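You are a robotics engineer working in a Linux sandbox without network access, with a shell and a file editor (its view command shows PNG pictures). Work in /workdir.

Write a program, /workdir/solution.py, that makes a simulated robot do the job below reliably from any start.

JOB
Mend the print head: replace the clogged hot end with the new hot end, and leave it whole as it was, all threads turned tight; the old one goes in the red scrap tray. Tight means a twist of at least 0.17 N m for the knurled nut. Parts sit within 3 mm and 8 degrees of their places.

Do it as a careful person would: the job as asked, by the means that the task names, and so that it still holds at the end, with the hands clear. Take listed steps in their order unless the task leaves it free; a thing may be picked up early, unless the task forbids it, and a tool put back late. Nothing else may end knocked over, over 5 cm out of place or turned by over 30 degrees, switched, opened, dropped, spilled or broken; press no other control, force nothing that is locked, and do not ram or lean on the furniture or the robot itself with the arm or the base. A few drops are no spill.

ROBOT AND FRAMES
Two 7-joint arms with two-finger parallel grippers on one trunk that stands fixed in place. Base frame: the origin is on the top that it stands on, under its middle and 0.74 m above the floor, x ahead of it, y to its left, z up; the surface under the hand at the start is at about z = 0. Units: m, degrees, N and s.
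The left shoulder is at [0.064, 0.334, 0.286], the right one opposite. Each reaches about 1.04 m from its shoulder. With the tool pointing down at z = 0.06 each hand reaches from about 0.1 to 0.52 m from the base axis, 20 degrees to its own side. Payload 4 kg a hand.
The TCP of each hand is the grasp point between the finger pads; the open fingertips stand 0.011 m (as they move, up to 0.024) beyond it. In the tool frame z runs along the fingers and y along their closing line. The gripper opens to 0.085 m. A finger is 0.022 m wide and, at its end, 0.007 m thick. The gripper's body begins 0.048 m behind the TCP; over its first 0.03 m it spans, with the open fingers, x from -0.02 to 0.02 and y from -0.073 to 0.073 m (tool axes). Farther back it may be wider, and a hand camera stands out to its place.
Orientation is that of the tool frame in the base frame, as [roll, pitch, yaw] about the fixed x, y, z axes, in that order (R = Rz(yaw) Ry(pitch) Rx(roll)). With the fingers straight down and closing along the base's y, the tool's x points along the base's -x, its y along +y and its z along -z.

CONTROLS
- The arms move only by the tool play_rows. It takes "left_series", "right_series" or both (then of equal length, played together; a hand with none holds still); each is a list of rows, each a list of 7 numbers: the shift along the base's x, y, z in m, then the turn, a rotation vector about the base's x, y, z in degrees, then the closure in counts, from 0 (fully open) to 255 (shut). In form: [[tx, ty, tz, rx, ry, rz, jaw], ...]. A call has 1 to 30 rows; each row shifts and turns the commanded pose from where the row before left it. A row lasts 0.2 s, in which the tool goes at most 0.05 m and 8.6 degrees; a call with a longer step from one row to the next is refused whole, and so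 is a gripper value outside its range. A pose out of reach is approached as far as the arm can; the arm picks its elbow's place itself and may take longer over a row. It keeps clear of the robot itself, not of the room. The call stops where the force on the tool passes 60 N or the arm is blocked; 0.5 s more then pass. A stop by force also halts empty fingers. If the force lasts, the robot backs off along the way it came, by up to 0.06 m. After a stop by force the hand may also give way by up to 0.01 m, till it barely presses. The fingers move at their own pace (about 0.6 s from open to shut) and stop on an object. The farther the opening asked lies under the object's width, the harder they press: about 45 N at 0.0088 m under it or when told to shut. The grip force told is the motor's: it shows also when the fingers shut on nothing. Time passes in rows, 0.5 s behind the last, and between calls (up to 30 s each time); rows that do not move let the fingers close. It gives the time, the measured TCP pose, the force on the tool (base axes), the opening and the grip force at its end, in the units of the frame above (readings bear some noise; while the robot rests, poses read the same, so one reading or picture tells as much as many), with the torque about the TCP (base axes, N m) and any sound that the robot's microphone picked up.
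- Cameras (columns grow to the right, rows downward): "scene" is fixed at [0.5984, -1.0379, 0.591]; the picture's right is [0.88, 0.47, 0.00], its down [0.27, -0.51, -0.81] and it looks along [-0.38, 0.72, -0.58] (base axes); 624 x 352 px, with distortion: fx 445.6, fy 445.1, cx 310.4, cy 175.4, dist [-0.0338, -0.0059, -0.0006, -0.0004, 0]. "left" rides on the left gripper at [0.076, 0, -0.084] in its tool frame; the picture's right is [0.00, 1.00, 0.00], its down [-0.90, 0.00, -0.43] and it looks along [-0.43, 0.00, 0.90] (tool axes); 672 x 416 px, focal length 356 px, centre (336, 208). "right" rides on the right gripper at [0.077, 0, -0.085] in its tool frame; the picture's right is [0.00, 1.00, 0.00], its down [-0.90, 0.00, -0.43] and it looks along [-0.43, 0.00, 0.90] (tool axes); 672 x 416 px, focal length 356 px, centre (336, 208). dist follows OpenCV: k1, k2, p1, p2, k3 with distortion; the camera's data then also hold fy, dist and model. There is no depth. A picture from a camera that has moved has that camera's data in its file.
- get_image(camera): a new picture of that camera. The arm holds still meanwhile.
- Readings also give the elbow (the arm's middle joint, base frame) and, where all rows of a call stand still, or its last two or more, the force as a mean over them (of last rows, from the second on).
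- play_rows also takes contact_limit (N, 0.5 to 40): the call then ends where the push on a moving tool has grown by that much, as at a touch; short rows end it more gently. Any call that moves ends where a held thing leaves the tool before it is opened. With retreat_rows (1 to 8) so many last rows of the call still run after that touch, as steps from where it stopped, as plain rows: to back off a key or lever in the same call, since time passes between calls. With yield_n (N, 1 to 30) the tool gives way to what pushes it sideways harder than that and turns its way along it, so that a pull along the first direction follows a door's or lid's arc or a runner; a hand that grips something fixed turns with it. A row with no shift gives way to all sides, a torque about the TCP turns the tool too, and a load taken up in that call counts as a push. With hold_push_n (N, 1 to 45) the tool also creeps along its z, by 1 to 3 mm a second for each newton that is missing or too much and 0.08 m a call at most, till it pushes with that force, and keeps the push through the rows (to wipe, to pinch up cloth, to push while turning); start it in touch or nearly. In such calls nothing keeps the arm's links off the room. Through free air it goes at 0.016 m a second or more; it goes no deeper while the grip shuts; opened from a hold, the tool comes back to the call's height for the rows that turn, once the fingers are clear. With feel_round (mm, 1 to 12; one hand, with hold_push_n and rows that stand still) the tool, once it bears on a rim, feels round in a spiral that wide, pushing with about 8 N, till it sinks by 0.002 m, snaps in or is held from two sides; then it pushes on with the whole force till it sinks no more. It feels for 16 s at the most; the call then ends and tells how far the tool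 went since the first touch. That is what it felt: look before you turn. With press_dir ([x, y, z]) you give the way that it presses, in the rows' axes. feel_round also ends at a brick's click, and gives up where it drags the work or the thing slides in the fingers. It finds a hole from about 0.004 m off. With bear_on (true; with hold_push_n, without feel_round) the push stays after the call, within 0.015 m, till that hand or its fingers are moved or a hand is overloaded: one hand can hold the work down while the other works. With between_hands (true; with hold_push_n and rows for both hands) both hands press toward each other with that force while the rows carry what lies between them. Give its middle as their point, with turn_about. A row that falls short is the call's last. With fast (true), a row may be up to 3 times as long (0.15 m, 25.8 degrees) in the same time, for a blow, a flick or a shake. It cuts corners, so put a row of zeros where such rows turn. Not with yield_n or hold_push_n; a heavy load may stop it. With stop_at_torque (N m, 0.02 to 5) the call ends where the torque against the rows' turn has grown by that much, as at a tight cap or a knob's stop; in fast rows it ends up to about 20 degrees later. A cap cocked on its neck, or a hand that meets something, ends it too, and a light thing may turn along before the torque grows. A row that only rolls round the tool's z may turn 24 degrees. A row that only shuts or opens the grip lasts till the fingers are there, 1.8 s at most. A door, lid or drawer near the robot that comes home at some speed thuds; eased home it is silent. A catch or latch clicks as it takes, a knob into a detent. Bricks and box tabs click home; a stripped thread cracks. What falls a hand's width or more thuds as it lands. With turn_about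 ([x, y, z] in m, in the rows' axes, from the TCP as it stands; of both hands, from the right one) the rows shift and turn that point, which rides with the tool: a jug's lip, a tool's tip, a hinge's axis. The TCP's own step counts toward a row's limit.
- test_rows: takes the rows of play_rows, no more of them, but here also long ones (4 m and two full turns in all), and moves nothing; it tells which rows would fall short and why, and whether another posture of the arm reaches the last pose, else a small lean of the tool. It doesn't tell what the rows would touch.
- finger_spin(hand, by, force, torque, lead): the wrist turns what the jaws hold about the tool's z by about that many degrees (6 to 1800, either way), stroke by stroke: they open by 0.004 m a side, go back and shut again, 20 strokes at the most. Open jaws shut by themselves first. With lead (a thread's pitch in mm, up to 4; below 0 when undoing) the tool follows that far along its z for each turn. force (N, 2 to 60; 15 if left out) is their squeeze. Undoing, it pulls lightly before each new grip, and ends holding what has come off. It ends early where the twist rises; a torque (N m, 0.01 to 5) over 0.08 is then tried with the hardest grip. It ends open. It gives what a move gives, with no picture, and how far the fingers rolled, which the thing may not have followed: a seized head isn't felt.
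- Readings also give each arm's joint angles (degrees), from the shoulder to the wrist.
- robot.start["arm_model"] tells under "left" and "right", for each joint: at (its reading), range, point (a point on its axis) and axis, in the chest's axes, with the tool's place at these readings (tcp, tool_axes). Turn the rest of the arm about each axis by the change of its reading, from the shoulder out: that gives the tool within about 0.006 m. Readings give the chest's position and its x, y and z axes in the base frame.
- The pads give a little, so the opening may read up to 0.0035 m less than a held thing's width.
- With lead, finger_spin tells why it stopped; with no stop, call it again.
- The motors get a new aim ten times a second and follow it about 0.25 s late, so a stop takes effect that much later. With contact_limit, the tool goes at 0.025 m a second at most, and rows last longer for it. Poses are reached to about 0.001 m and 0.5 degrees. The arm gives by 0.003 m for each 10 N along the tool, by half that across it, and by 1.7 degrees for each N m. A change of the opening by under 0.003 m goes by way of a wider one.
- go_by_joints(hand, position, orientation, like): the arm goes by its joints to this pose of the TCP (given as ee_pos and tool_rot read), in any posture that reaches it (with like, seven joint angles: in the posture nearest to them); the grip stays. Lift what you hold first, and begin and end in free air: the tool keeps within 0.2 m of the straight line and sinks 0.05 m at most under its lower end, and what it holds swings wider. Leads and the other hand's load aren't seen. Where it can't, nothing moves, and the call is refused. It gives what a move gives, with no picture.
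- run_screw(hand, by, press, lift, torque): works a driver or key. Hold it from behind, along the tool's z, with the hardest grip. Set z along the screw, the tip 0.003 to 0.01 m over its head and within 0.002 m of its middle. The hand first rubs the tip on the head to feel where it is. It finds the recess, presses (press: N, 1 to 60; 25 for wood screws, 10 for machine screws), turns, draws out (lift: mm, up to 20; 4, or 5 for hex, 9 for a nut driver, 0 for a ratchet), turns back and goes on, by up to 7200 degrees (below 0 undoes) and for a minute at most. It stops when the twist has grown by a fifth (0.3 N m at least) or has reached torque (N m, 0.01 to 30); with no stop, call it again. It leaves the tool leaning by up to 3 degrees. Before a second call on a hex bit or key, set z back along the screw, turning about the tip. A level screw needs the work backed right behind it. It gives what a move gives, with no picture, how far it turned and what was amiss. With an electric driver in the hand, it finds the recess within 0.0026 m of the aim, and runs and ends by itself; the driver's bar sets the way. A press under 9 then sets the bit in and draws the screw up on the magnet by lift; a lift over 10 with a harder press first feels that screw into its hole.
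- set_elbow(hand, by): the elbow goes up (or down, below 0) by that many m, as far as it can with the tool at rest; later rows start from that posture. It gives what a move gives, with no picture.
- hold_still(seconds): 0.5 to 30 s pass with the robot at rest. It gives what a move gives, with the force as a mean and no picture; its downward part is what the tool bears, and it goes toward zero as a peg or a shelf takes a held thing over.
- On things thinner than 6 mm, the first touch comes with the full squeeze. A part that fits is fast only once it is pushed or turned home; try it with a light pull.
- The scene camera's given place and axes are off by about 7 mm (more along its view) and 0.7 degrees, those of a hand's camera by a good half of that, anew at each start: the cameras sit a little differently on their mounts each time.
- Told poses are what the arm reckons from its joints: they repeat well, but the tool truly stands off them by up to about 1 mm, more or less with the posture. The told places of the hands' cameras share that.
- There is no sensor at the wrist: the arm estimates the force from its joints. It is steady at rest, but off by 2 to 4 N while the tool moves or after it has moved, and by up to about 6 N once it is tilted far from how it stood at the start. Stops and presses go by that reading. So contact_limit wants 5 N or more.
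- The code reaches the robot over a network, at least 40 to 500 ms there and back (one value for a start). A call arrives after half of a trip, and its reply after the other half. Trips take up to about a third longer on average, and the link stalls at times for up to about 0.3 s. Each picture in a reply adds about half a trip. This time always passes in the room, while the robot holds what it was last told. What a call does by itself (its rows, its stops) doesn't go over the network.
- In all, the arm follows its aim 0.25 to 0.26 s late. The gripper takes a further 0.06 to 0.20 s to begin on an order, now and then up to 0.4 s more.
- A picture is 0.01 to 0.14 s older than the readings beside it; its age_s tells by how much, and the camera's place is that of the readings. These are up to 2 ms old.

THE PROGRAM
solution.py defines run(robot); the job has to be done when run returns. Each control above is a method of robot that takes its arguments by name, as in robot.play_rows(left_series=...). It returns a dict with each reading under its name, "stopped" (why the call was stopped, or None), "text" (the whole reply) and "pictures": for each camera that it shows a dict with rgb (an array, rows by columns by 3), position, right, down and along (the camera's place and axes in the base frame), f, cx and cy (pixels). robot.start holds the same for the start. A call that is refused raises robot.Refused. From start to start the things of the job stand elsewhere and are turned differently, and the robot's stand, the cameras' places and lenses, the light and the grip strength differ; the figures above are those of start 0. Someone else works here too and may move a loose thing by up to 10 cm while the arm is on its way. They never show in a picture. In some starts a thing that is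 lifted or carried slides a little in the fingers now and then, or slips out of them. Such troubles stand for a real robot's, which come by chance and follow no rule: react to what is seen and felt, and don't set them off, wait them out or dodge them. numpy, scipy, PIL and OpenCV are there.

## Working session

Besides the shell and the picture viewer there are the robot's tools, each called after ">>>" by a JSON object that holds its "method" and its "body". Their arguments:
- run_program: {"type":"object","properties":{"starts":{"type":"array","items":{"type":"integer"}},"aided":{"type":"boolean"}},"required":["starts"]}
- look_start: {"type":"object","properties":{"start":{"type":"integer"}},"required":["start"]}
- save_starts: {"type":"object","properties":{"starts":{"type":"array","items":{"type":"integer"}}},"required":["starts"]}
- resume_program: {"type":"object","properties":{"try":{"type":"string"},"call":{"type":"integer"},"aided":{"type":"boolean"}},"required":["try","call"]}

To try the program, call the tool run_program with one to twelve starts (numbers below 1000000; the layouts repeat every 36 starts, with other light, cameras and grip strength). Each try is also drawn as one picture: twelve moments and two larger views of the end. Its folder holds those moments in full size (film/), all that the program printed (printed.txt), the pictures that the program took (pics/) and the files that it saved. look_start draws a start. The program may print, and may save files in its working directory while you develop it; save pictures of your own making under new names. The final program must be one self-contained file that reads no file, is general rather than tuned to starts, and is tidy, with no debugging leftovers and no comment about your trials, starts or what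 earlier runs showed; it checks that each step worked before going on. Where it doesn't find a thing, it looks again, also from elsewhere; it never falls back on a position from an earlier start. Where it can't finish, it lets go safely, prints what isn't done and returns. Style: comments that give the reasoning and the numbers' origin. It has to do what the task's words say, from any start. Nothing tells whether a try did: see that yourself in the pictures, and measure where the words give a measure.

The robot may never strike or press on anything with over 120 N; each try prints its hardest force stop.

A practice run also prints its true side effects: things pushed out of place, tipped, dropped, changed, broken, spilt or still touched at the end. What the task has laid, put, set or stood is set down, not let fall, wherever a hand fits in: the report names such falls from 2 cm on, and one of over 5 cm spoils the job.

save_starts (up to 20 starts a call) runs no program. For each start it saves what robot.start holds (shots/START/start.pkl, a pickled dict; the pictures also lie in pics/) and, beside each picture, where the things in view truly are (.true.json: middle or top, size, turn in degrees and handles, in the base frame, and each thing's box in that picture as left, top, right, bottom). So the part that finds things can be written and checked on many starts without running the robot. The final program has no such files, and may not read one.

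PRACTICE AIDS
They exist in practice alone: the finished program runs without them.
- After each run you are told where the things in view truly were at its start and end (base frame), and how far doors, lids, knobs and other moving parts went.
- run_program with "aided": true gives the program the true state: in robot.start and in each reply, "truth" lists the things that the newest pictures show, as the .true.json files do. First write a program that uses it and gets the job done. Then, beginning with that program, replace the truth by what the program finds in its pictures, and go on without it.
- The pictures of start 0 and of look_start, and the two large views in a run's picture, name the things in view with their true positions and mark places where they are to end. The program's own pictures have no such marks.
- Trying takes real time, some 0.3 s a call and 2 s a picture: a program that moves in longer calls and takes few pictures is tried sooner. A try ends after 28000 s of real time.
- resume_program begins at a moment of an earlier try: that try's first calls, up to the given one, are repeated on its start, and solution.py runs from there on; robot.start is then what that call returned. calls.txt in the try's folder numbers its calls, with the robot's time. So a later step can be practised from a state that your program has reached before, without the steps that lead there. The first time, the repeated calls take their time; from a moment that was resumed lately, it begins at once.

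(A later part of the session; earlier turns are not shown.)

View /workdir/v/scenes1.png

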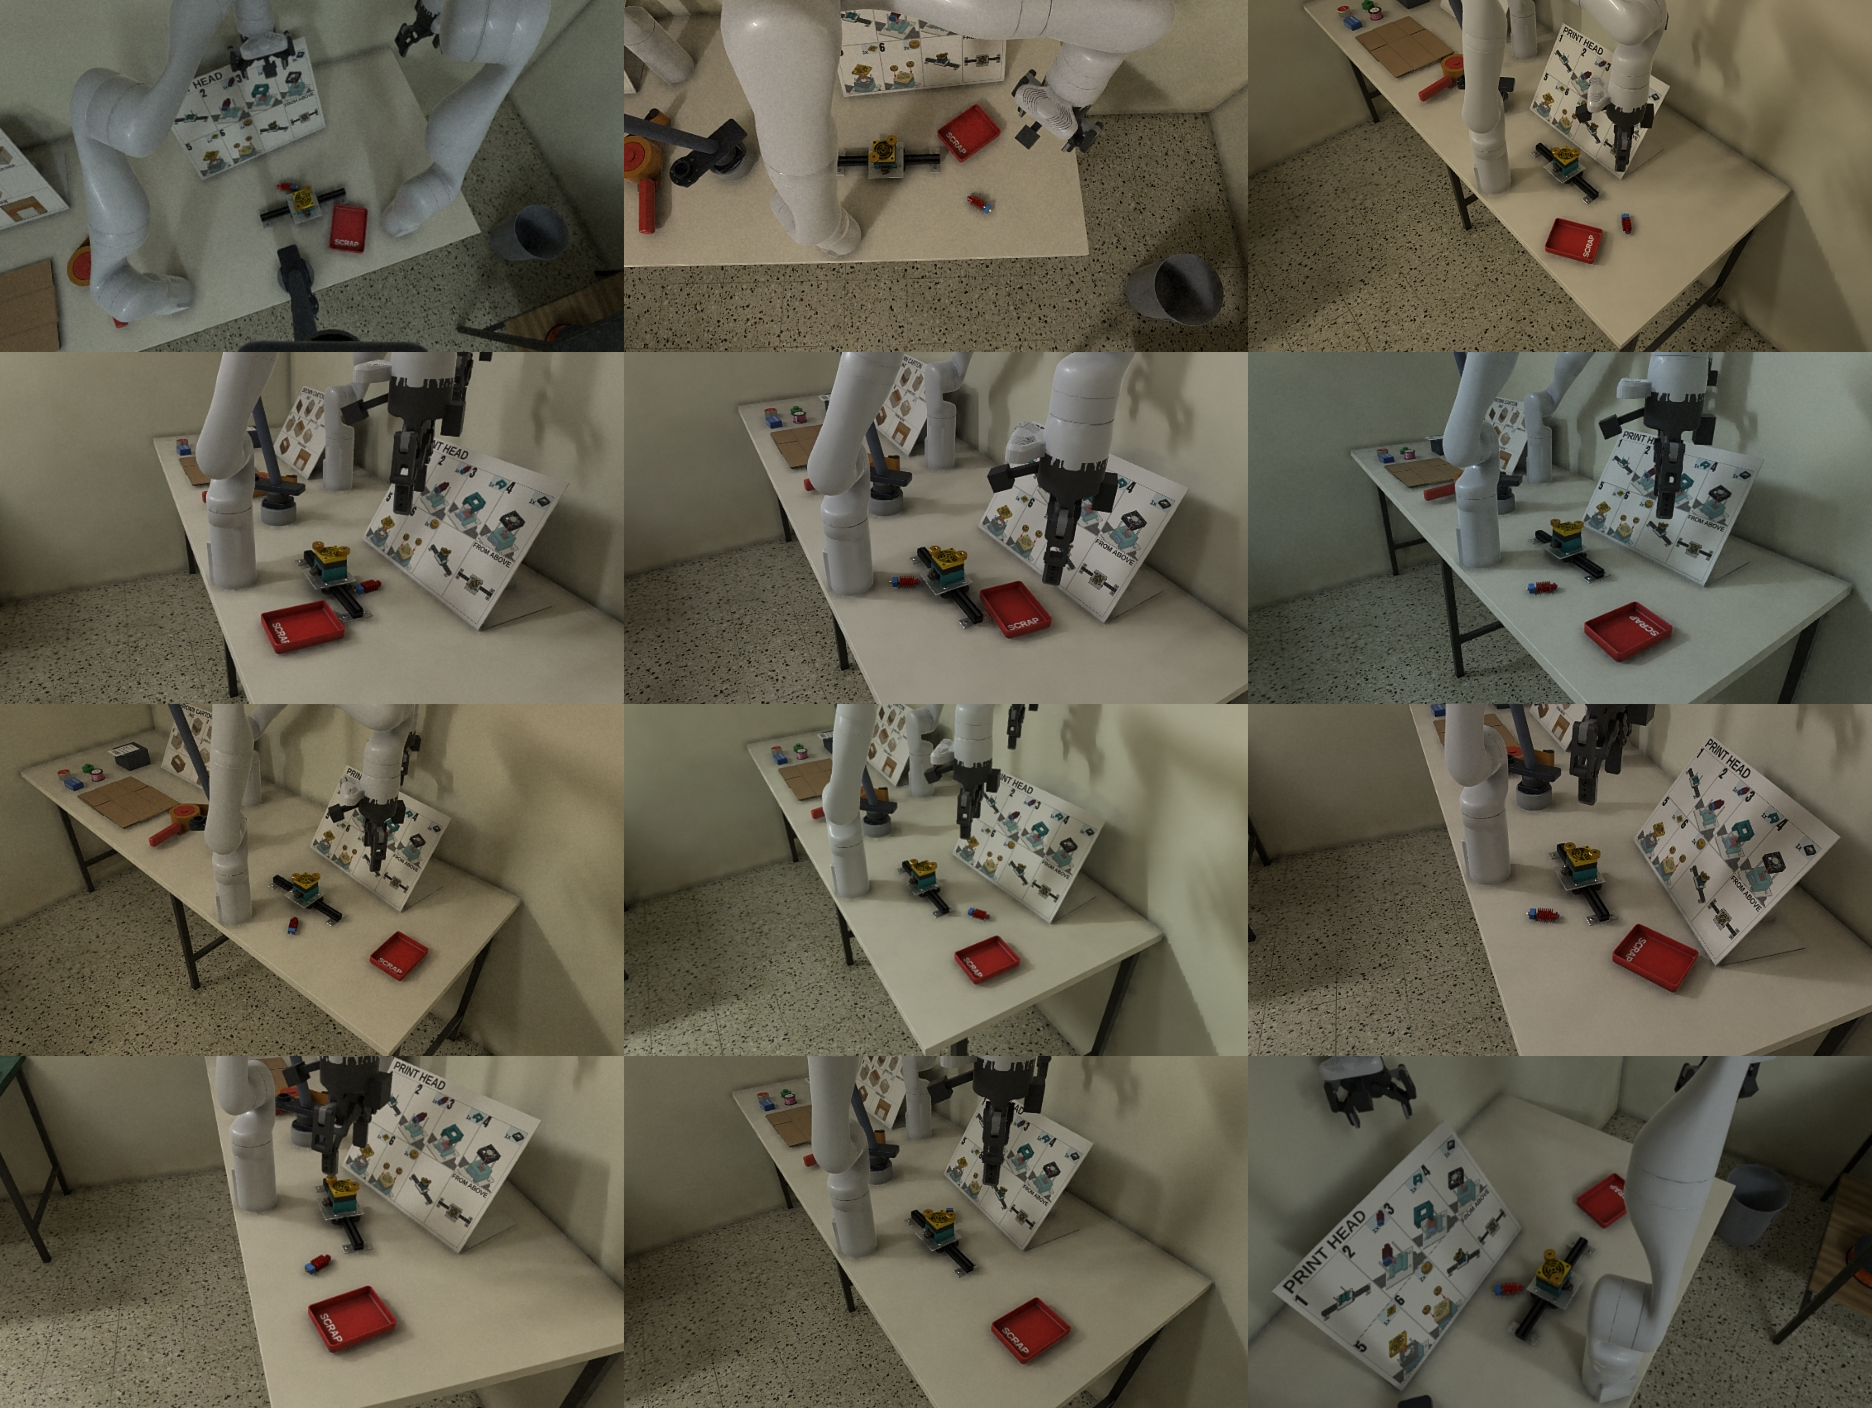

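View /workdir/v/scenes2.png

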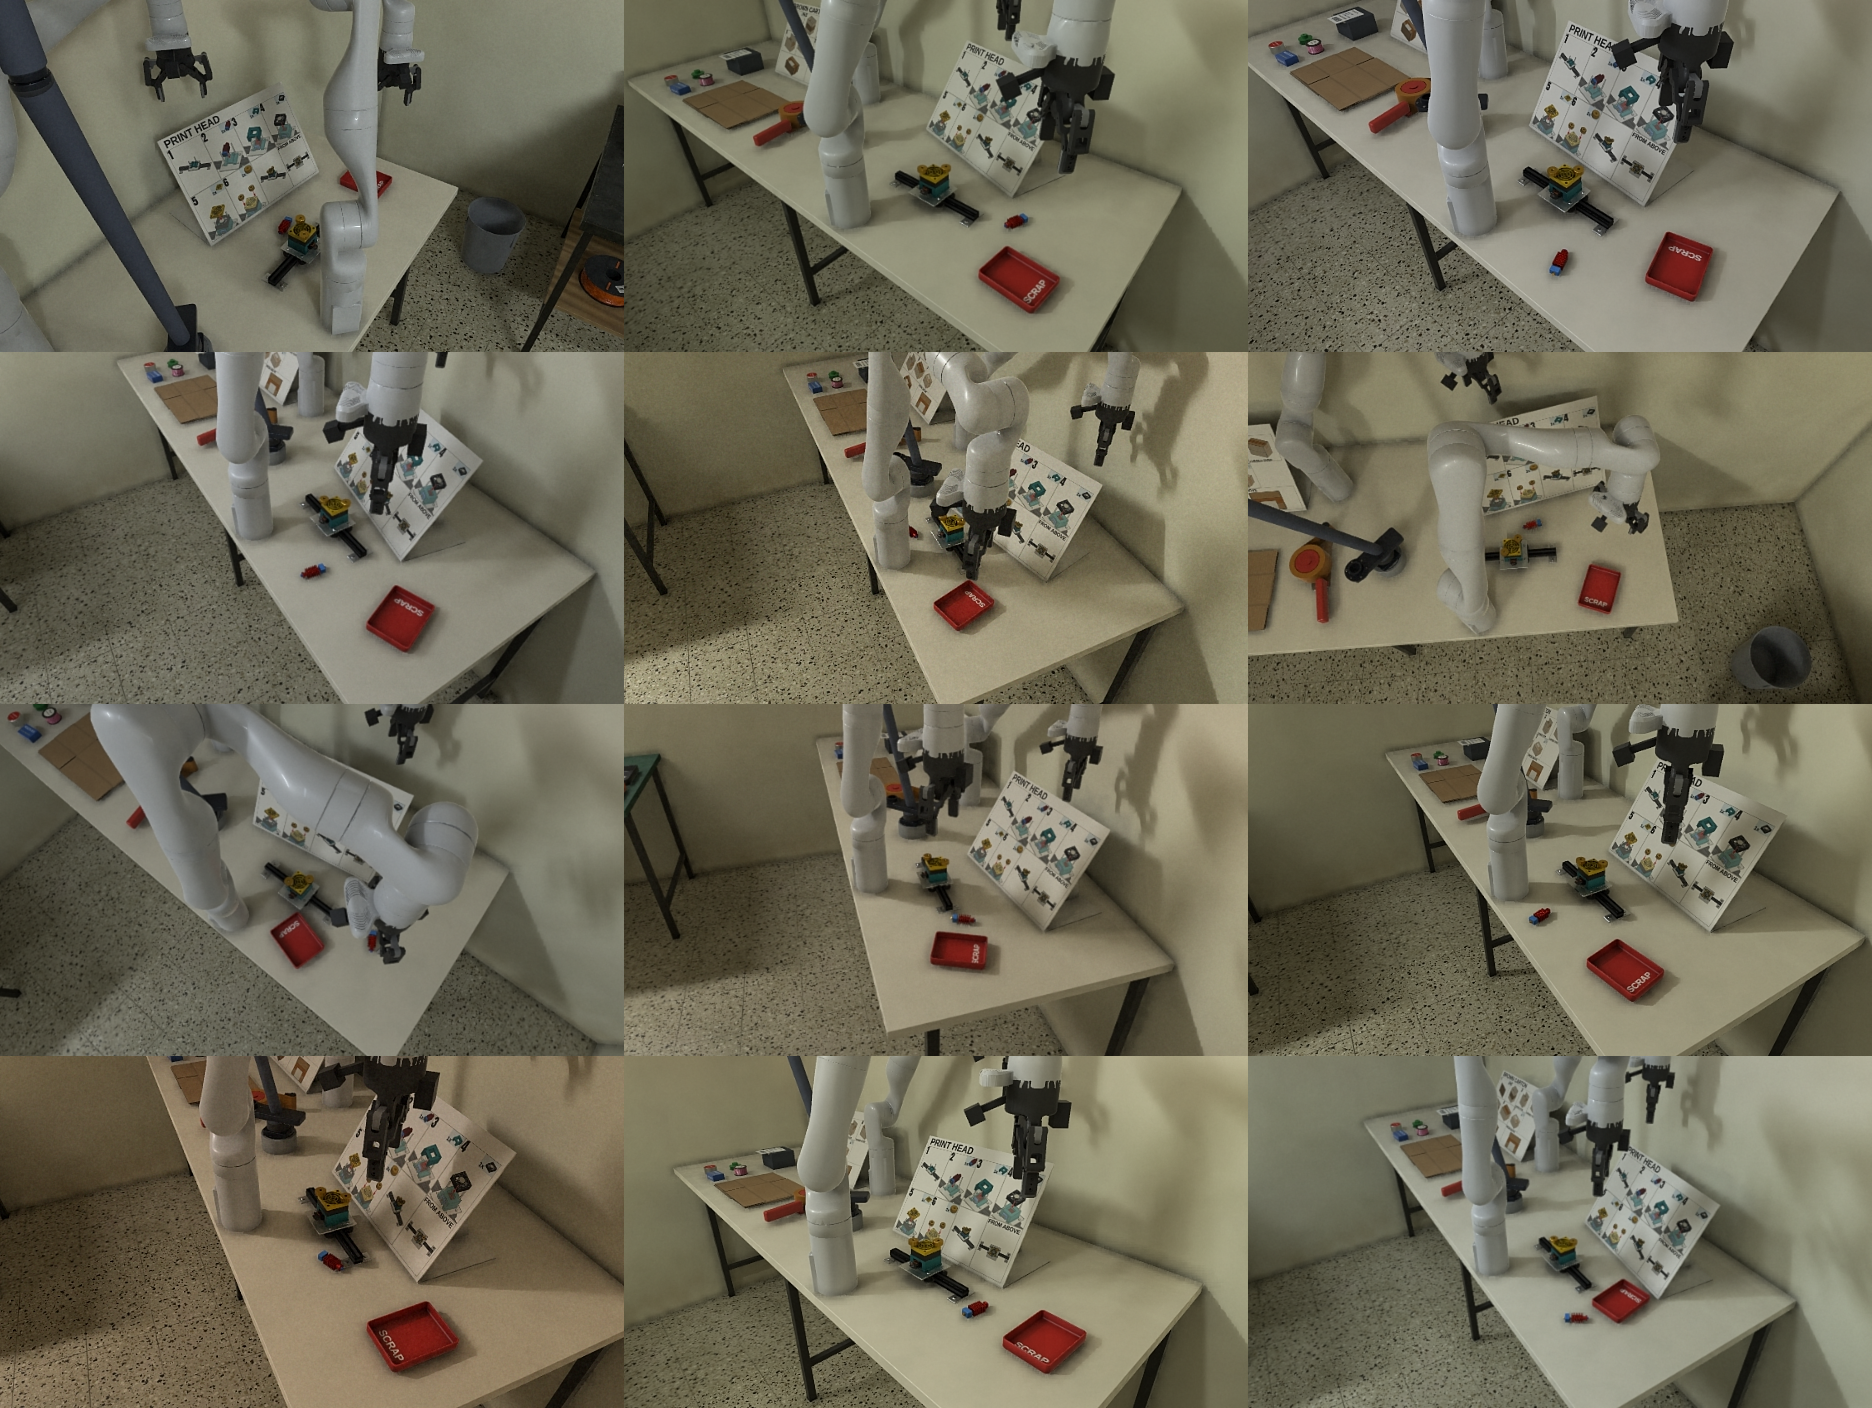

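```bash
cd /workdir; cat > lib0.py <<'E'
import numpy as np, cv2, pickle
from scipy.spatial.transform import Rotation as Rot
def down(yaw, lean=0.0):
    """tool down, tool x (camera side) pointing along heading yaw; lean turns about tool y"""
    a=np.radians(yaw); x=np.array([np.cos(a),np.sin(a),0]); z=np.array([0,0,-1.]); y=np.cross(z,x)
    return np.c_[x,y,z]@Rot.from_euler('y',lean,degrees=True).as_matrix()
class H:
    def __init__(s,robot,name):
        s.r=robot; s.n=name; s.last=robot.start; s.jaw=0; s.k=0
    @property
    def p(s): return np.array(s.last[s.n+'_ee_pos'])
    @property
    def R(s): return Rot.from_euler('xyz',s.last[s.n+'_tool_rot'],degrees=True).as_matrix()
    def rep(s,tag=''):
        l=s.last; n=s.n
        print(tag,n,'t',l['time'],l[n+'_ee_pos'],l[n+'_tool_rot'],'F',l[n+'_force'],'T',l[n+'_wrist_torque'],'w',l[n+'_grip_width'],l[n+'_grip_force'],'q',l[n+'_joint angles'],'stop',l['stopped'])
        ex=[x for x in l['text'].split('\n') if not x.startswith(('left_','right_','chest','time'))]
        if ex: print('    TXT',ex)
    def play(s,rows,**kw):
        for i in range(0,len(rows),30):
            s.last=s.r.play_rows(**{s.n+'_series':[[float(v) for v in r] for r in rows[i:i+30]]},**kw)
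            if s.last['stopped']: break
        return s.last
    def move(s,p=None,R=None,jaw=None,step=0.04,tag='',**kw):
        if jaw is not None: s.jaw=jaw
        d=np.zeros(3) if p is None else np.array(p)-s.p
        rv=np.zeros(3) if R is None else Rot.from_matrix(R@s.R.T).as_rotvec(degrees=True)
        n=int(max(1,np.ceil(np.linalg.norm(d)/step),np.ceil(np.linalg.norm(rv)/8)))
        s.play([[*(d/n),*(rv/n),s.jaw]]*n,**kw); s.rep('move '+tag); return s.last
    def grip(s,jaw):
        s.jaw=jaw; s.play([[0]*6+[jaw]]); s.rep('grip')
    def pic(s,name=None,cam=None):
        cam=cam or s.n
        r=s.r.get_image(camera=cam); P=r['pictures'][cam]
        P['tcp']=r.get(s.n+'_ee_pos'); P['rot']=r.get(s.n+'_tool_rot'); P['truth']=r.get('truth')
        if name: pickle.dump(P,open(name+'.pkl','wb'))
        return P
    def look(s,target,yaw,dist,lean=0,name=None):
        R=down(yaw,lean); cam=np.array([0.076,0,-0.084]); al=np.array([-0.43,0,0.903])
        s.move(np.array(target)-R@(cam+al*dist),R)
        return s.pic(name)
E
cat > e1.py <<'E'
def run(robot):
    L=H(robot,'left'); Rr=H(robot,'right')
    print([m for m in dir(robot) if not m.startswith('_')])
    c=np.array([0.262,-0.279,0.06])
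    Rr.move([0.40,-0.56,0.38])
    L.move(L.p+[0,0,0.05])
    L.move([0.28,-0.22,0.33])
    L.move([0.26,-0.26,0.25],down(180))
    P=L.pic('a0'); print({k:v for k,v in P.items() if k!='rgb'})
    L.look(c,225,0.2,name='a1')
    L.move([0.30,-0.27,0.19],down(225,-25)); L.pic('leaf1')
    L.move([0.33,-0.19,0.19],down(225,-25)); L.pic('leaf2')
    L.move([0.40,-0.25,0.19],down(225,-25)); L.pic('leaf3')
    L.move([0.29,-0.17,0.11],down(225,-20)); L.pic('leaf4')
    L.move([0.27,-0.2,0.18],down(225,0))
    L.look(c,180,0.19,name='a2')
    L.look(c,135,0.19,name='a3')
    L.look(c,135,0.17,lean=25,name='a4')
    L.look(c,90,0.19,name='a5')
    L.look(c,45,0.19,name='a6')
E
cat lib0.py e1.py > solution.py
```

```text
(no output)
```

>>> {"method": "run_program", "body": {"starts": [0], "aided": true}}

```text
start 0: the program ran to its end; ended at 34 s after 26 calls; force stops 0; side effects: none; picture: runs/003_start0/film.png
truly, at the start (base frame, m): hot end middle [0.211, -0.404, 0.008], turned -124.0 degrees; hot end clamp middle [0.262, -0.279, 0.047], turned -45.0 degrees; head fan middle [0.262, -0.279, 0.065], turned -45.0 degrees; fan guard middle [0.262, -0.279, 0.077], turned -45.0 degrees; knurled nut middle [0.29, -0.279, 0.089], turned -45.0 degrees; knurled nut middle [0.233, -0.279, 0.089], turned -45.0 degrees; clogged hot end middle [0.256, -0.284, 0.044], turned -45.0 degrees; red scrap tray top [0.495, -0.512, 0.004], turned -45.0 degrees; print head leaflet middle [0.479, -0.128, 0.133], turned -38.0 degrees; scrap tray middle [0.495, -0.512, 0.011], turned -45.0 degrees
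truly, at the end (base frame, m): hot end middle [0.211, -0.404, 0.008], turned -124.0 degrees; hot end clamp middle [0.262, -0.279, 0.047], turned -45.0 degrees; head fan middle [0.262, -0.279, 0.065], turned -45.0 degrees; fan guard middle [0.262, -0.279, 0.077], turned -45.0 degrees; knurled nut middle [0.29, -0.279, 0.089], turned -45.0 degrees; knurled nut middle [0.233, -0.279, 0.089], turned -45.0 degrees; clogged hot end middle [0.256, -0.284, 0.044], turned -45.0 degrees; red scrap tray top [0.495, -0.512, 0.004], turned -45.0 degrees; print head leaflet middle [0.479, -0.128, 0.133], turned -38.0 degrees; scrap tray middle [0.495, -0.512, 0.011], turned -45.0 degrees
 turn about the tool's z of: [120.0, -270.0]"]
move  left t 16.7 [0.3951, -0.246, 0.1901] [-179.8, 25.3, -135.0] F [0.8, 0.4, 0.6] T [-0.06, 0.21, -0.06] w 0.0851 0.1 q [70.9, 72.8, 17.2, 5.7, 8.0, 110.6, 72.9] stop None
    TXT ['left hand out of reach, approached as far as the arm can: row 3 (row 3: joint 4 at its end (1 is at the shoulder); short by 0.007 m and 0.0 degrees)', "left joints allow a turn about the tool's z of: [100.0, -240.0]"]
move  left t 19.9 [0.2912, -0.1696, 0.1086] [180.0, 20.0, -134.7] F [2.0, -1.0, 0.2] T [0.1, 0.33, -0.04] w 0.0851 0.2 q [81.4, 50.3, 13.7, 70.1, 7.7, 69.8, 59.8] stop None
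    TXT ["left joints allow a turn about the tool's z of: [140.0, -270.0]"]
move  left t 22.4 [0.2686, -0.2004, 0.1808] [180.0, 0.0, -135.3] F [-0.2, -1.5, -0.4] T [0.21, 0.05, -0.1] w 0.0851 0.1 q [71.6, 41.0, 6.1, 70.1, -4.4, 69.1, 70.0] stop None
    TXT ["left joints allow a turn about the tool's z of: [140.0, -280.0]"]
move  left t 24.3 [0.2561, -0.2792, 0.1475] [180.0, 0.2, 180.0] F [1.8, -0.5, -1.4] T [0.12, 0.36, -0.08] w 0.0851 0.2 q [70.2, 53.2, -5.0, 52.0, 4.3, 74.8, 105.7] stop None
    TXT ["left joints allow a turn about the tool's z of: [80.0, -310.0]"]
move  left t 26.7 [0.2584, -0.2752, 0.1468] [179.7, -0.3, 135.3] F [0.5, 0.6, -1.1] T [-0.14, 0.04, 0.01] w 0.0851 0.1 q [66.6, 53.9, -13.7, 51.9, 11.4, 75.7, 147.0] stop None
    TXT ["left joints allow a turn about the tool's z of: [30.0, -350.0]"]
move  left t 28.9 [0.2725, -0.2886, 0.1335] [-179.6, -13.7, 135.0] F [0.9, 0.4, 1.7] T [-0.12, 0.1, 0.13] w 0.0851 0.2 q [67.9, 77.4, -13.7, 2.8, 7.2, 112.1, 154.6] stop None
    TXT ['left hand out of reach, approached as far as the arm can: row 3 (row 3: joint 4 at its end (1 is at the shoulder); short by 0.01 m and 5.0 degrees)', "left joints allow a turn about the tool's z of: [20.0, -330.0]"]
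move  left t 31.8 [0.2624, -0.2738, 0.147] [-179.9, 0.2, 90.0] F [1.6, -0.2, -1.0] T [0.1, 0.06, -0.04] w 0.0851 0.1 q [52.8, 62.7, -56.9, 52.2, 48.4, 83.9, 175.6] stop None
    TXT ["left joints allow a turn about the tool's z of: [0.0, -360.0]"]
move  left t 33.9 [0.2626, -0.274, 0.1471] [179.9, 0.2, 81.4] F [0.2, 0.9, -0.7] T [-0.12, -0.07, -0.17] w 0.0851 0.1 q [50.5, 79.9, -102.1, 51.9, 89.5, 105.5, 175.1] stop None
    TXT ['left hand out of reach, approached as far as the arm can: row 2 (row 2: joint 7 at its end (1 is at the shoulder); short by 0.001 m and 6.0 degrees)', "left joints allow a turn about the tool's z of: [0.0, -350.0]"]
```

```bash
cd /workdir; ls -R runs/003_start0; head -c 3500 runs/003_start0/printed.txt; cat runs/003_start0/calls.txt | head -5
```

```text
runs/003_start0:
a0.pkl
a1.pkl
a2.pkl
a3.pkl
a4.pkl
a5.pkl
a6.pkl
calls.txt
film
film.png
leaf1.pkl
leaf2.pkl
leaf3.pkl
leaf4.pkl
pics
printed.txt
solution.py

runs/003_start0/film:
00_0s.png
01_6s.png
02_6s.png
03_13s.png
04_13s.png
05_20s.png
06_20s.png
07_27s.png
08_27s.png
09_32s.png
10_32s.png
11_34s.png

runs/003_start0/pics:
000_left.json
000_left.png
000_right.json
000_right.png
000_scene.json
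000_scene.png
006_left.json
006_left.png
008_left.json
008_left.png
011_left.json
011_left.png
013_left.json
013_left.png
015_left.json
015_left.png
018_left.json
018_left.png
021_left.json
021_left.png
024_left.json
024_left.png
026_left.json
026_left.png
029_left.json
029_left.png
031_left.json
031_left.png
['Refused', 'start']
move  right t 1.8 [0.4, -0.5587, 0.3806] [-179.9, 0.0, -179.9] F [0.5, -0.3, -0.4] T [0.02, -0.05, -0.07] w 0.0851 0.0 q [-6.5, 14.3, 37.4, 78.9, -8.5, 89.7, -136.9] stop None
    TXT ["right joints allow a turn about the tool's z of: [40.0, -320.0]"]
move  left t 3.0 [0.5357, -0.0929, 0.3439] [-179.9, 0.1, 179.9] F [0.3, -1.1, 0.5] T [0.0, -0.11, -0.02] w 0.0851 0.0 q [41.5, 57.7, 0.1, 5.2, -0.1, 116.9, 138.6] stop None
    TXT ["left joints allow a turn about the tool's z of: [30.0, -310.0]"]
move  left t 6.3 [0.2804, -0.2196, 0.3303] [-179.9, 0.1, 179.9] F [0.6, 1.1, -1.1] T [-0.12, 0.05, -0.07] w 0.0851 0.0 q [67.0, 41.8, -3.0, 40.9, 2.0, 97.2, 111.2] stop None
    TXT ["left joints allow a turn about the tool's z of: [70.0, -310.0]"]
move  left t 7.7 [0.2598, -0.2608, 0.2509] [180.0, 0.1, 179.9] F [0.6, -0.1, 0.2] T [-0.02, 0.0, -0.08] w 0.0851 0.1 q [70.7, 47.3, -1.5, 44.7, 1.2, 87.9, 108.4] stop None
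    TXT ["left joints allow a turn about the tool's z of: [70.0, -300.0]"]
{'position': array([ 0.1847, -0.2599,  0.333 ]), 'right': array([ 2.9e-03,  1.0e+00, -4.0e-04]), 'down': array([ 0.9022, -0.0025,  0.4312]), 'along': array([ 0.4312, -0.0017, -0.9022]), 'f': 356.4, 'cx': 336.0, 'cy': 208.0, 'age_s': 0.041, 'tcp': None, 'rot': None, 'truth': [{'name': 'hot end', 'centre': [0.211, -0.404, 0.008], 'size': [0.022, 0.068, 0.016], 'yaw': -124.0, 'tilt': 0, 'foot_top_z': [0.0, 0.016]}, {'name': 'hot end clamp', 'centre': [0.262, -0.279, 0.047], 'size': [0.052, 0.052, 0.022], 'yaw': -45.0, 'tilt': 0, 'foot_top_z': [0.036, 0.058]}, {'name': 'head fan', 'centre': [0.262, -0.279, 0.065], 'size': [0.05, 0.05, 0.015], 'yaw': -45.0, 'tilt': 0, 'foot_top_z': [0.058, 0.073]}, {'name': 'fan guard', 'centre': [0.262, -0.279, 0.077], 'size': [0.05, 0.05, 0.009], 'yaw': -45.0, 'tilt': 0, 'foot_top_z': [0.073, 0.082]}, {'name': 'knurled nut', 'centre': [0.29, -0.279, 0.089], 'size': [0.024, 0.024, 0.014], 'yaw': -45.0, 'tilt': 0, 'foot_top_z': [0.082, 0.096]}, {'name': 'knurled nut', 'centre': [0.233, -0.279, 0.089], 'size': [0.024, 0.024, 0.014], 'yaw': -45.0, 'tilt': 0, 'foot_top_z': [0.082, 0.096]}, {'name': 'clogged hot end', 'centre': [0.256, -0.284, 0.044], 'size': [0.022, 0.076, 0.016], 'yaw': -45.0, 'tilt': 0, 'foot_top_z': [0.036, 0.052]}, {'name': 'red scrap tray', 'top': [0.495, -0.512, 0.004], 'size': [0.092, 0.122], 'yaw': -45.0}, {'name': 'print head leaflet', 'centre': [0.479, -0.128, 0.133], 'size': [0.42, 0.193, 0.265], 'yaw': -38.0, 'tilt': 0, 'foot_top_z': [0.0, 0.265]}, {'name': 'scrap tray', 'centre': [0.495, -0.512, 0.011], 'size': [0.1, 0.13, 0.022], 'yaw': -45.0, 'tilt': 0, 'foot_top_z': [0.0, 0.022]}]}
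move  left t 9.9 [0.2556, -0.2859, 0.1567] [179.9, 0.0, -134.7] F [0.1, 0.0, -0.2] T [-0.18, 0.03, -0.1] w 0.0851 0.0 q [75.2, 53.8, 8.1, 48.9, -6.8, 77.8, 65.8] stop None
    TXT ["left joints allow a turn about the tool's z of: [120.0, -260.0]"]
move  left t 12.6 [0.2942, -0.2714, 0.1867] [179.8, 22.1, -135.3] F [0.2, 0.1, 0.2] T [0.05, 0.05, -0.12] w 0.0851 0.0 q [79.8, 66.8, 16.4, 19.3, 4.7, 105.0, 64.3] stop None
    TXT ['left hand out of reach, approached as far as the arm can: row 4 (row 4: the arm would meet the other arm; short by 0.006 m and 3.0 degrees)', "left joints allow a turn about the tool's z of: [110.0, -240.0]"]
move  left t 14.5 [0.3293, -0.1895, 0.1898] [-179.9, 24.7, -135.1] F [1.5, -1.2, 0.2] T [0.21, 0.24, 0.0] w 0.0851 0.2 q [80.4, 52.1, 17.2, 52.5, 9.1, 86.8, 65.4] stop None
 1 1.8 s play_rows
2 3.0 s play_rows
3 6.3 s play_rows
4 7.7 s play_rows
5 7.9 s get_image
```

View /workdir/runs/003_start0/film.png

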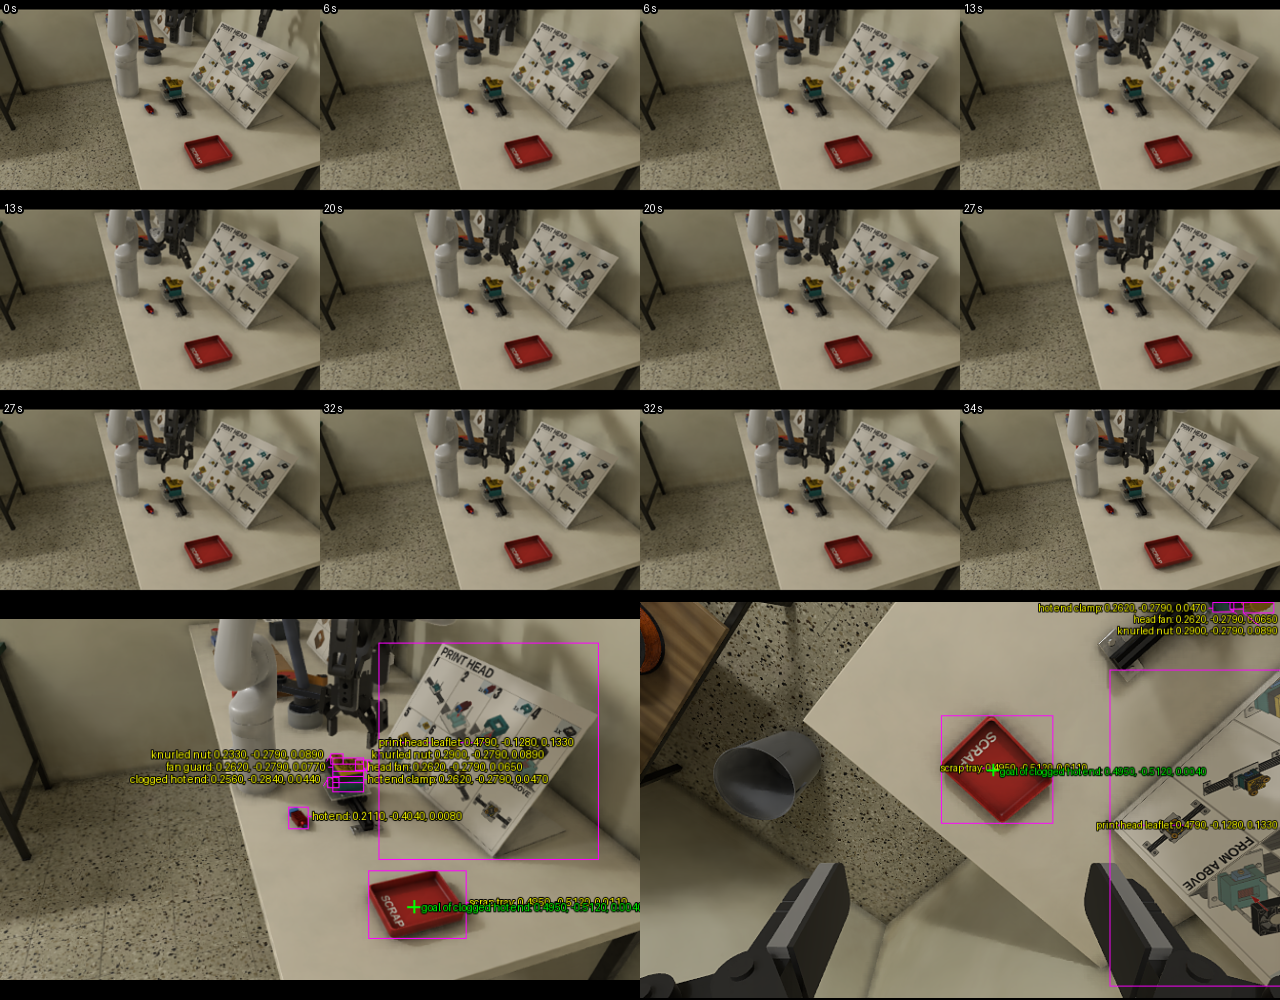

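```bash
cd /workdir; cat > mont.py <<'E'
import sys,pickle,numpy as np,cv2,argparse
a=argparse.ArgumentParser(); a.add_argument('out'); a.add_argument('f',nargs='+'); a.add_argument('-c',type=int,default=2); a.add_argument('-s',type=float,default=1); a.add_argument('-r',action='store_true'); a.add_argument('--crop',default=None); a.add_argument('-g',type=float,default=1)
a=a.parse_args(); ims=[]
for f in a.f:
    im=pickle.load(open(f,'rb'))['rgb'][...,::-1] if f.endswith('pkl') else cv2.imread(f)
    if a.crop: x0,y0,x1,y1=map(int,a.crop.split(',')); im=im[y0:y1,x0:x1]
    if a.r: im=im[::-1,::-1]
    im=(255*(im/255.)**a.g).astype(np.uint8)
    im=cv2.resize(np.ascontiguousarray(im),None,fx=a.s,fy=a.s,interpolation=cv2.INTER_CUBIC if a.s>1 else cv2.INTER_AREA)
    lab='/'.join(p for p in f.split('/') if p not in('runs','pics'))
    cv2.putText(im,lab[:-4],(3,12),0,0.4,(0,255,255),1); ims.append(im)
h=max(i.shape[0] for i in ims); w=max(i.shape[1] for i in ims)
M=np.zeros((h*-(-len(ims)//a.c),w*a.c,3),np.uint8)
for k,i in enumerate(ims): M[k//a.c*h:k//a.c*h+i.shape[0],k%a.c*w:k%a.c*w+i.shape[1]]=i
cv2.imwrite('v/'+a.out+'.png',M)
E
R=runs/003_start0; python mont.py m1 $R/leaf[1-4].pkl -r -s 1.4;  python mont.py m2 $R/a[1-6].pkl --crop 186,80,486,340 -s 2 -c 3 -g 0.8
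```

```text
(no output)
```

View /workdir/v/m1.png

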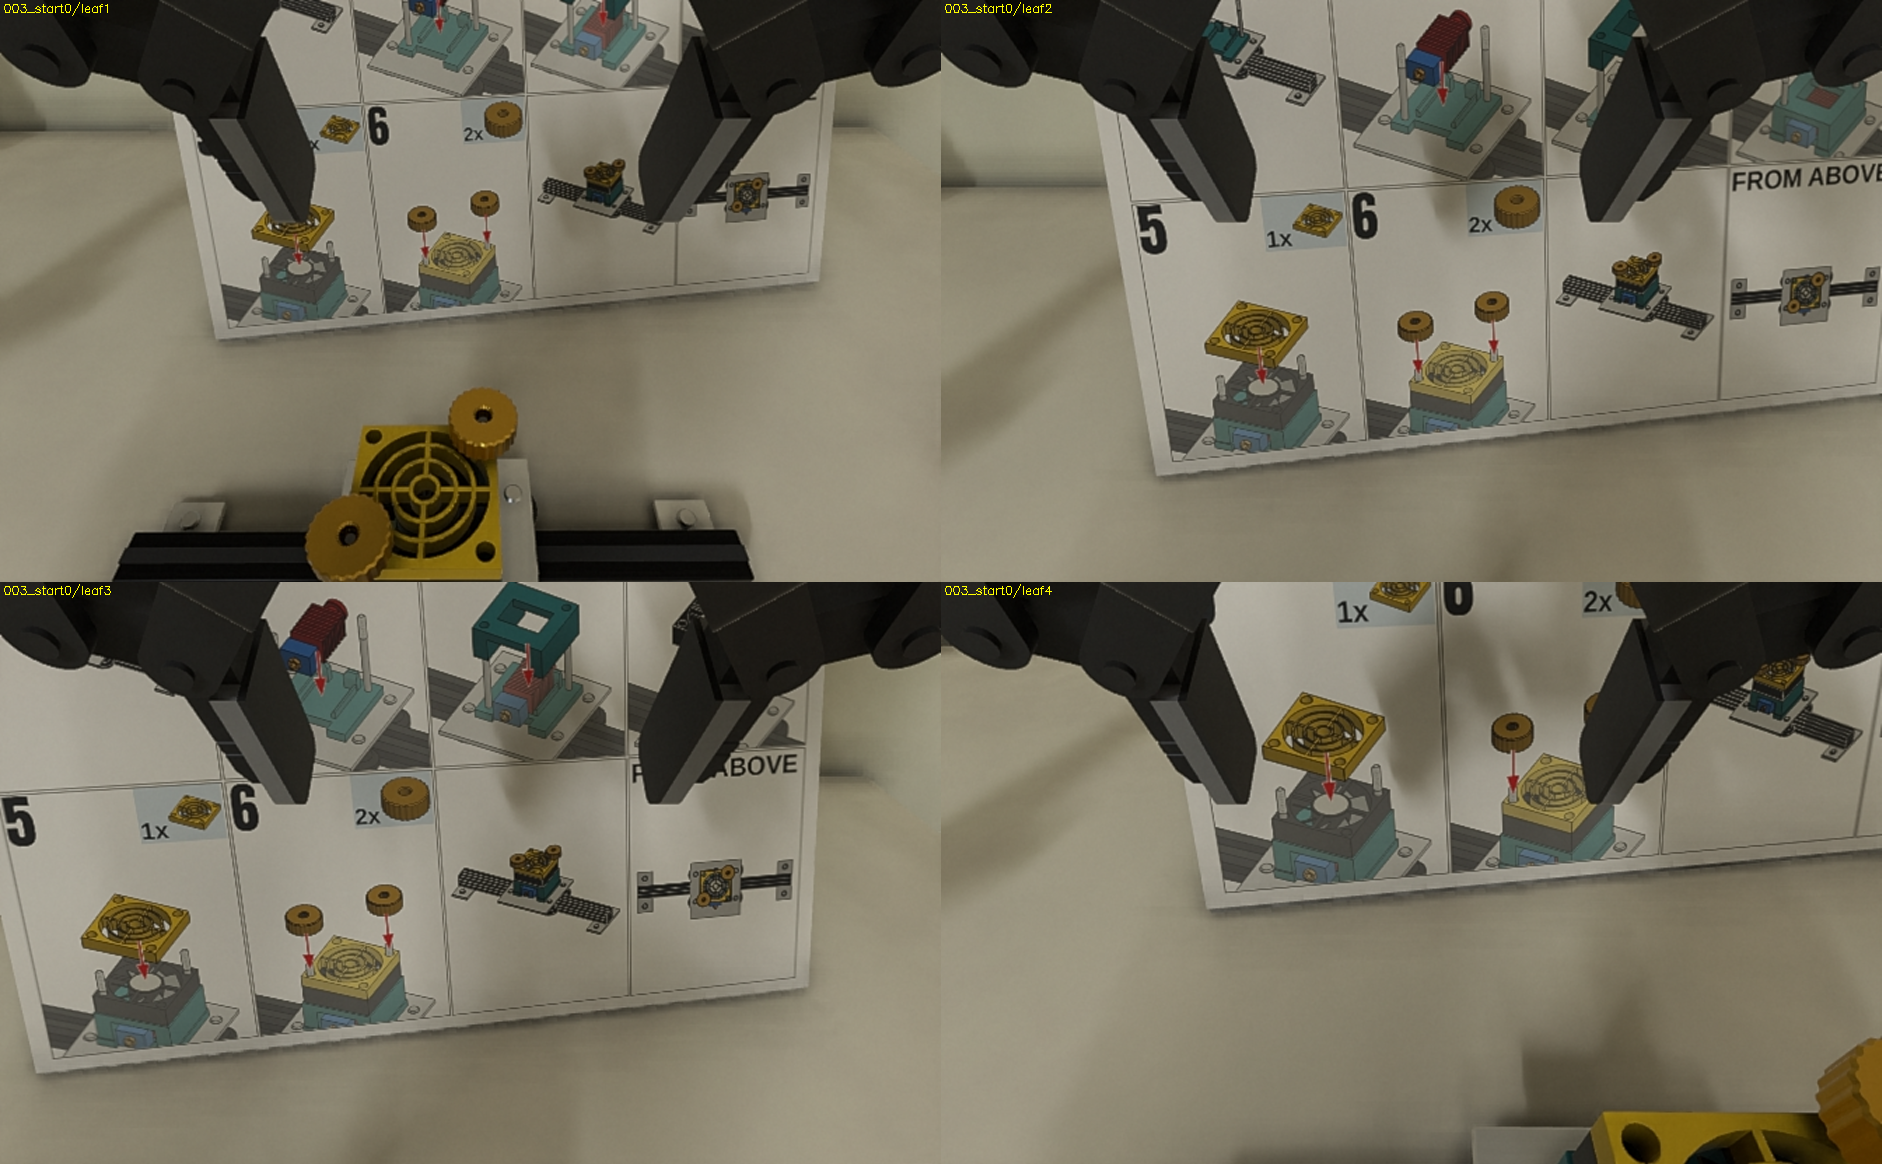

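View /workdir/v/m2.png

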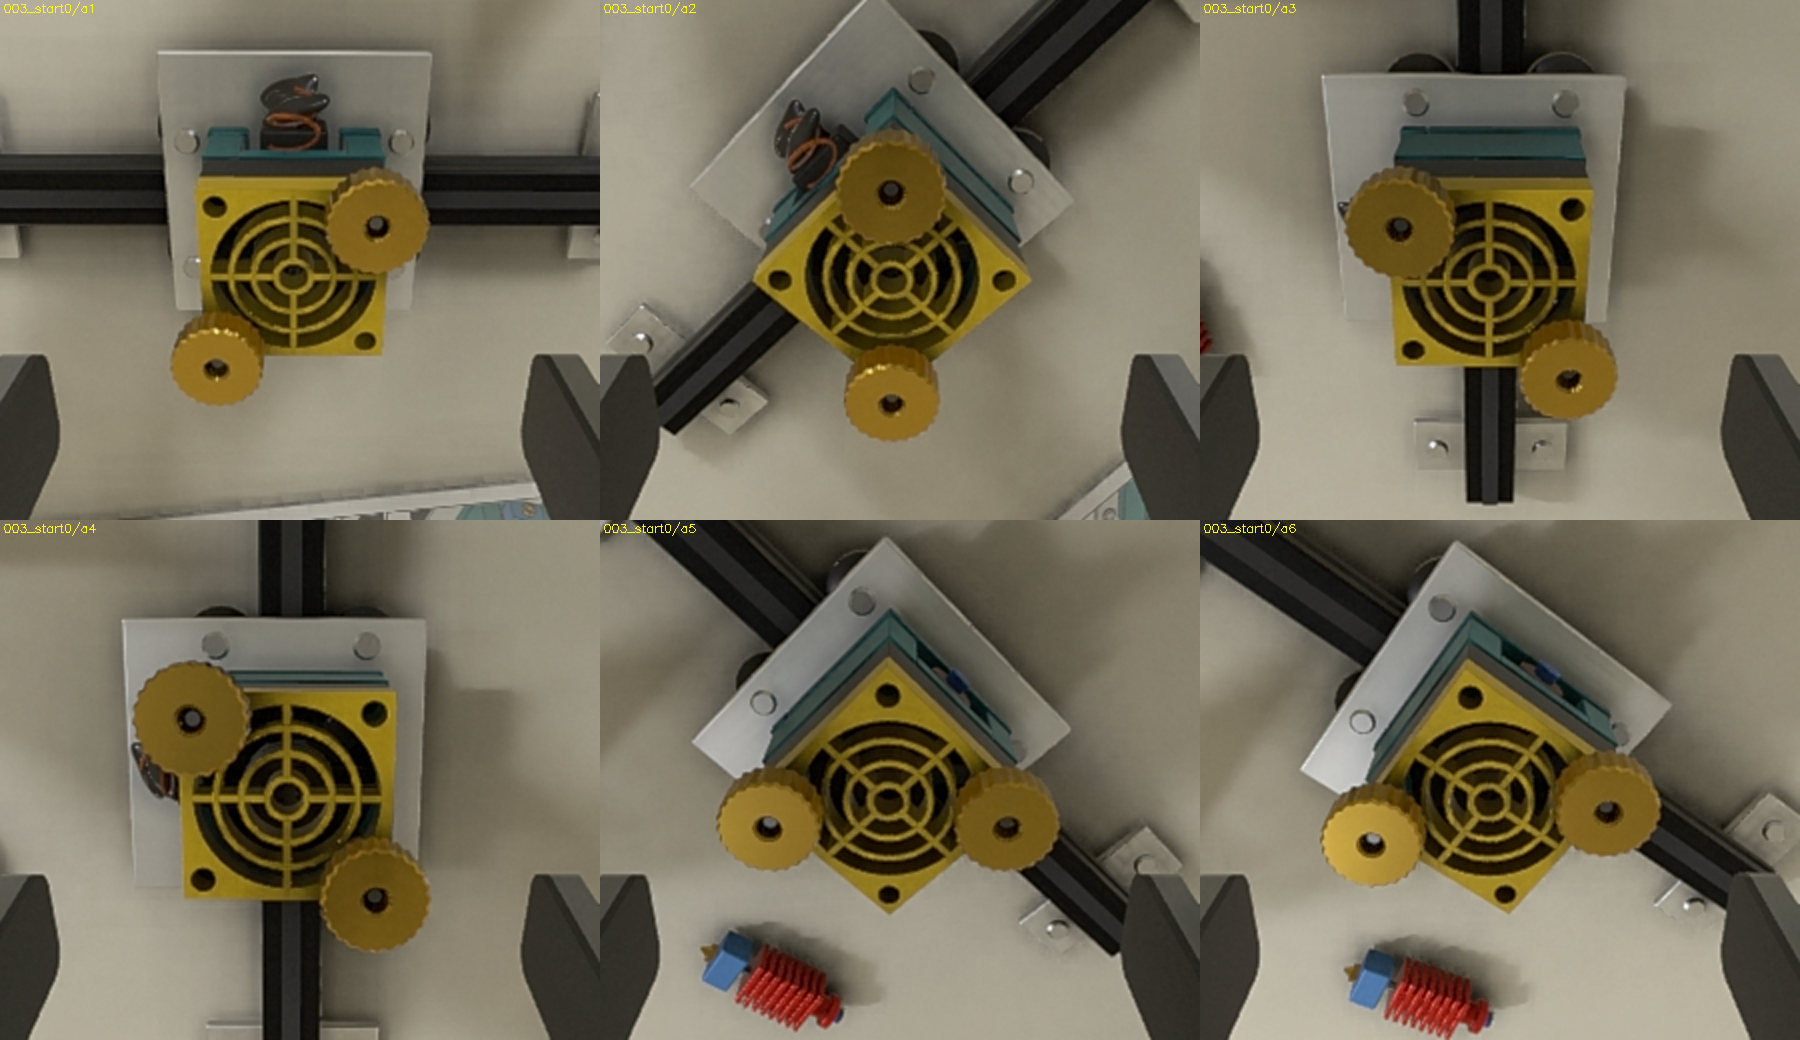

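```bash
cd /workdir; cat > e2.py <<'E'
def jw(w): return float(np.clip(255*(1-w/0.085),0,255))
def run(robot):
    L=H(robot,'left'); Rr=H(robot,'right')
    c=np.array([0.2616,-0.2786,0.0])
    Rr.move([0.25,-0.62,0.38],down(150))
    L.move(L.p+[-0.03,0,0.04])
    L.move([0.22,-0.15,0.33])
    L.move([0.2,-0.1,0.06],down(225))
    for j in (0,60,100,150,183,220,255):
        L.grip(j); L.pic('f%d'%j)
        L.move([0.2,-0.1,0.03])
        L.move([0.2,-0.1,0.0],step=0.001,contact_limit=6,tag='touch')
        L.last=robot.hold_still(seconds=0.5); L.rep('still')
        L.move([0.2,-0.1,0.06])
    L.move([0.2,-0.1,0.16],jaw=jw(0.045))
    n=c+[-0.0283,0,0]
    L.move(n+[0,0,0.15],down(270)); L.pic('n0')
    L.move(n+[0,0,0.108],contact_limit=8); L.move(n+[0,0,0.108]); L.pic('n1')
    for i in range(3):
        L.last=robot.finger_spin(hand='left',by=-1800,force=30,torque=1.0,lead=-1.0); L.rep('spin')
        L.pic('n2_%d'%i)
        if L.last['left_grip_force']>3: break
E
cat lib0.py e2.py > solution.py
```

```text
(no output)
```

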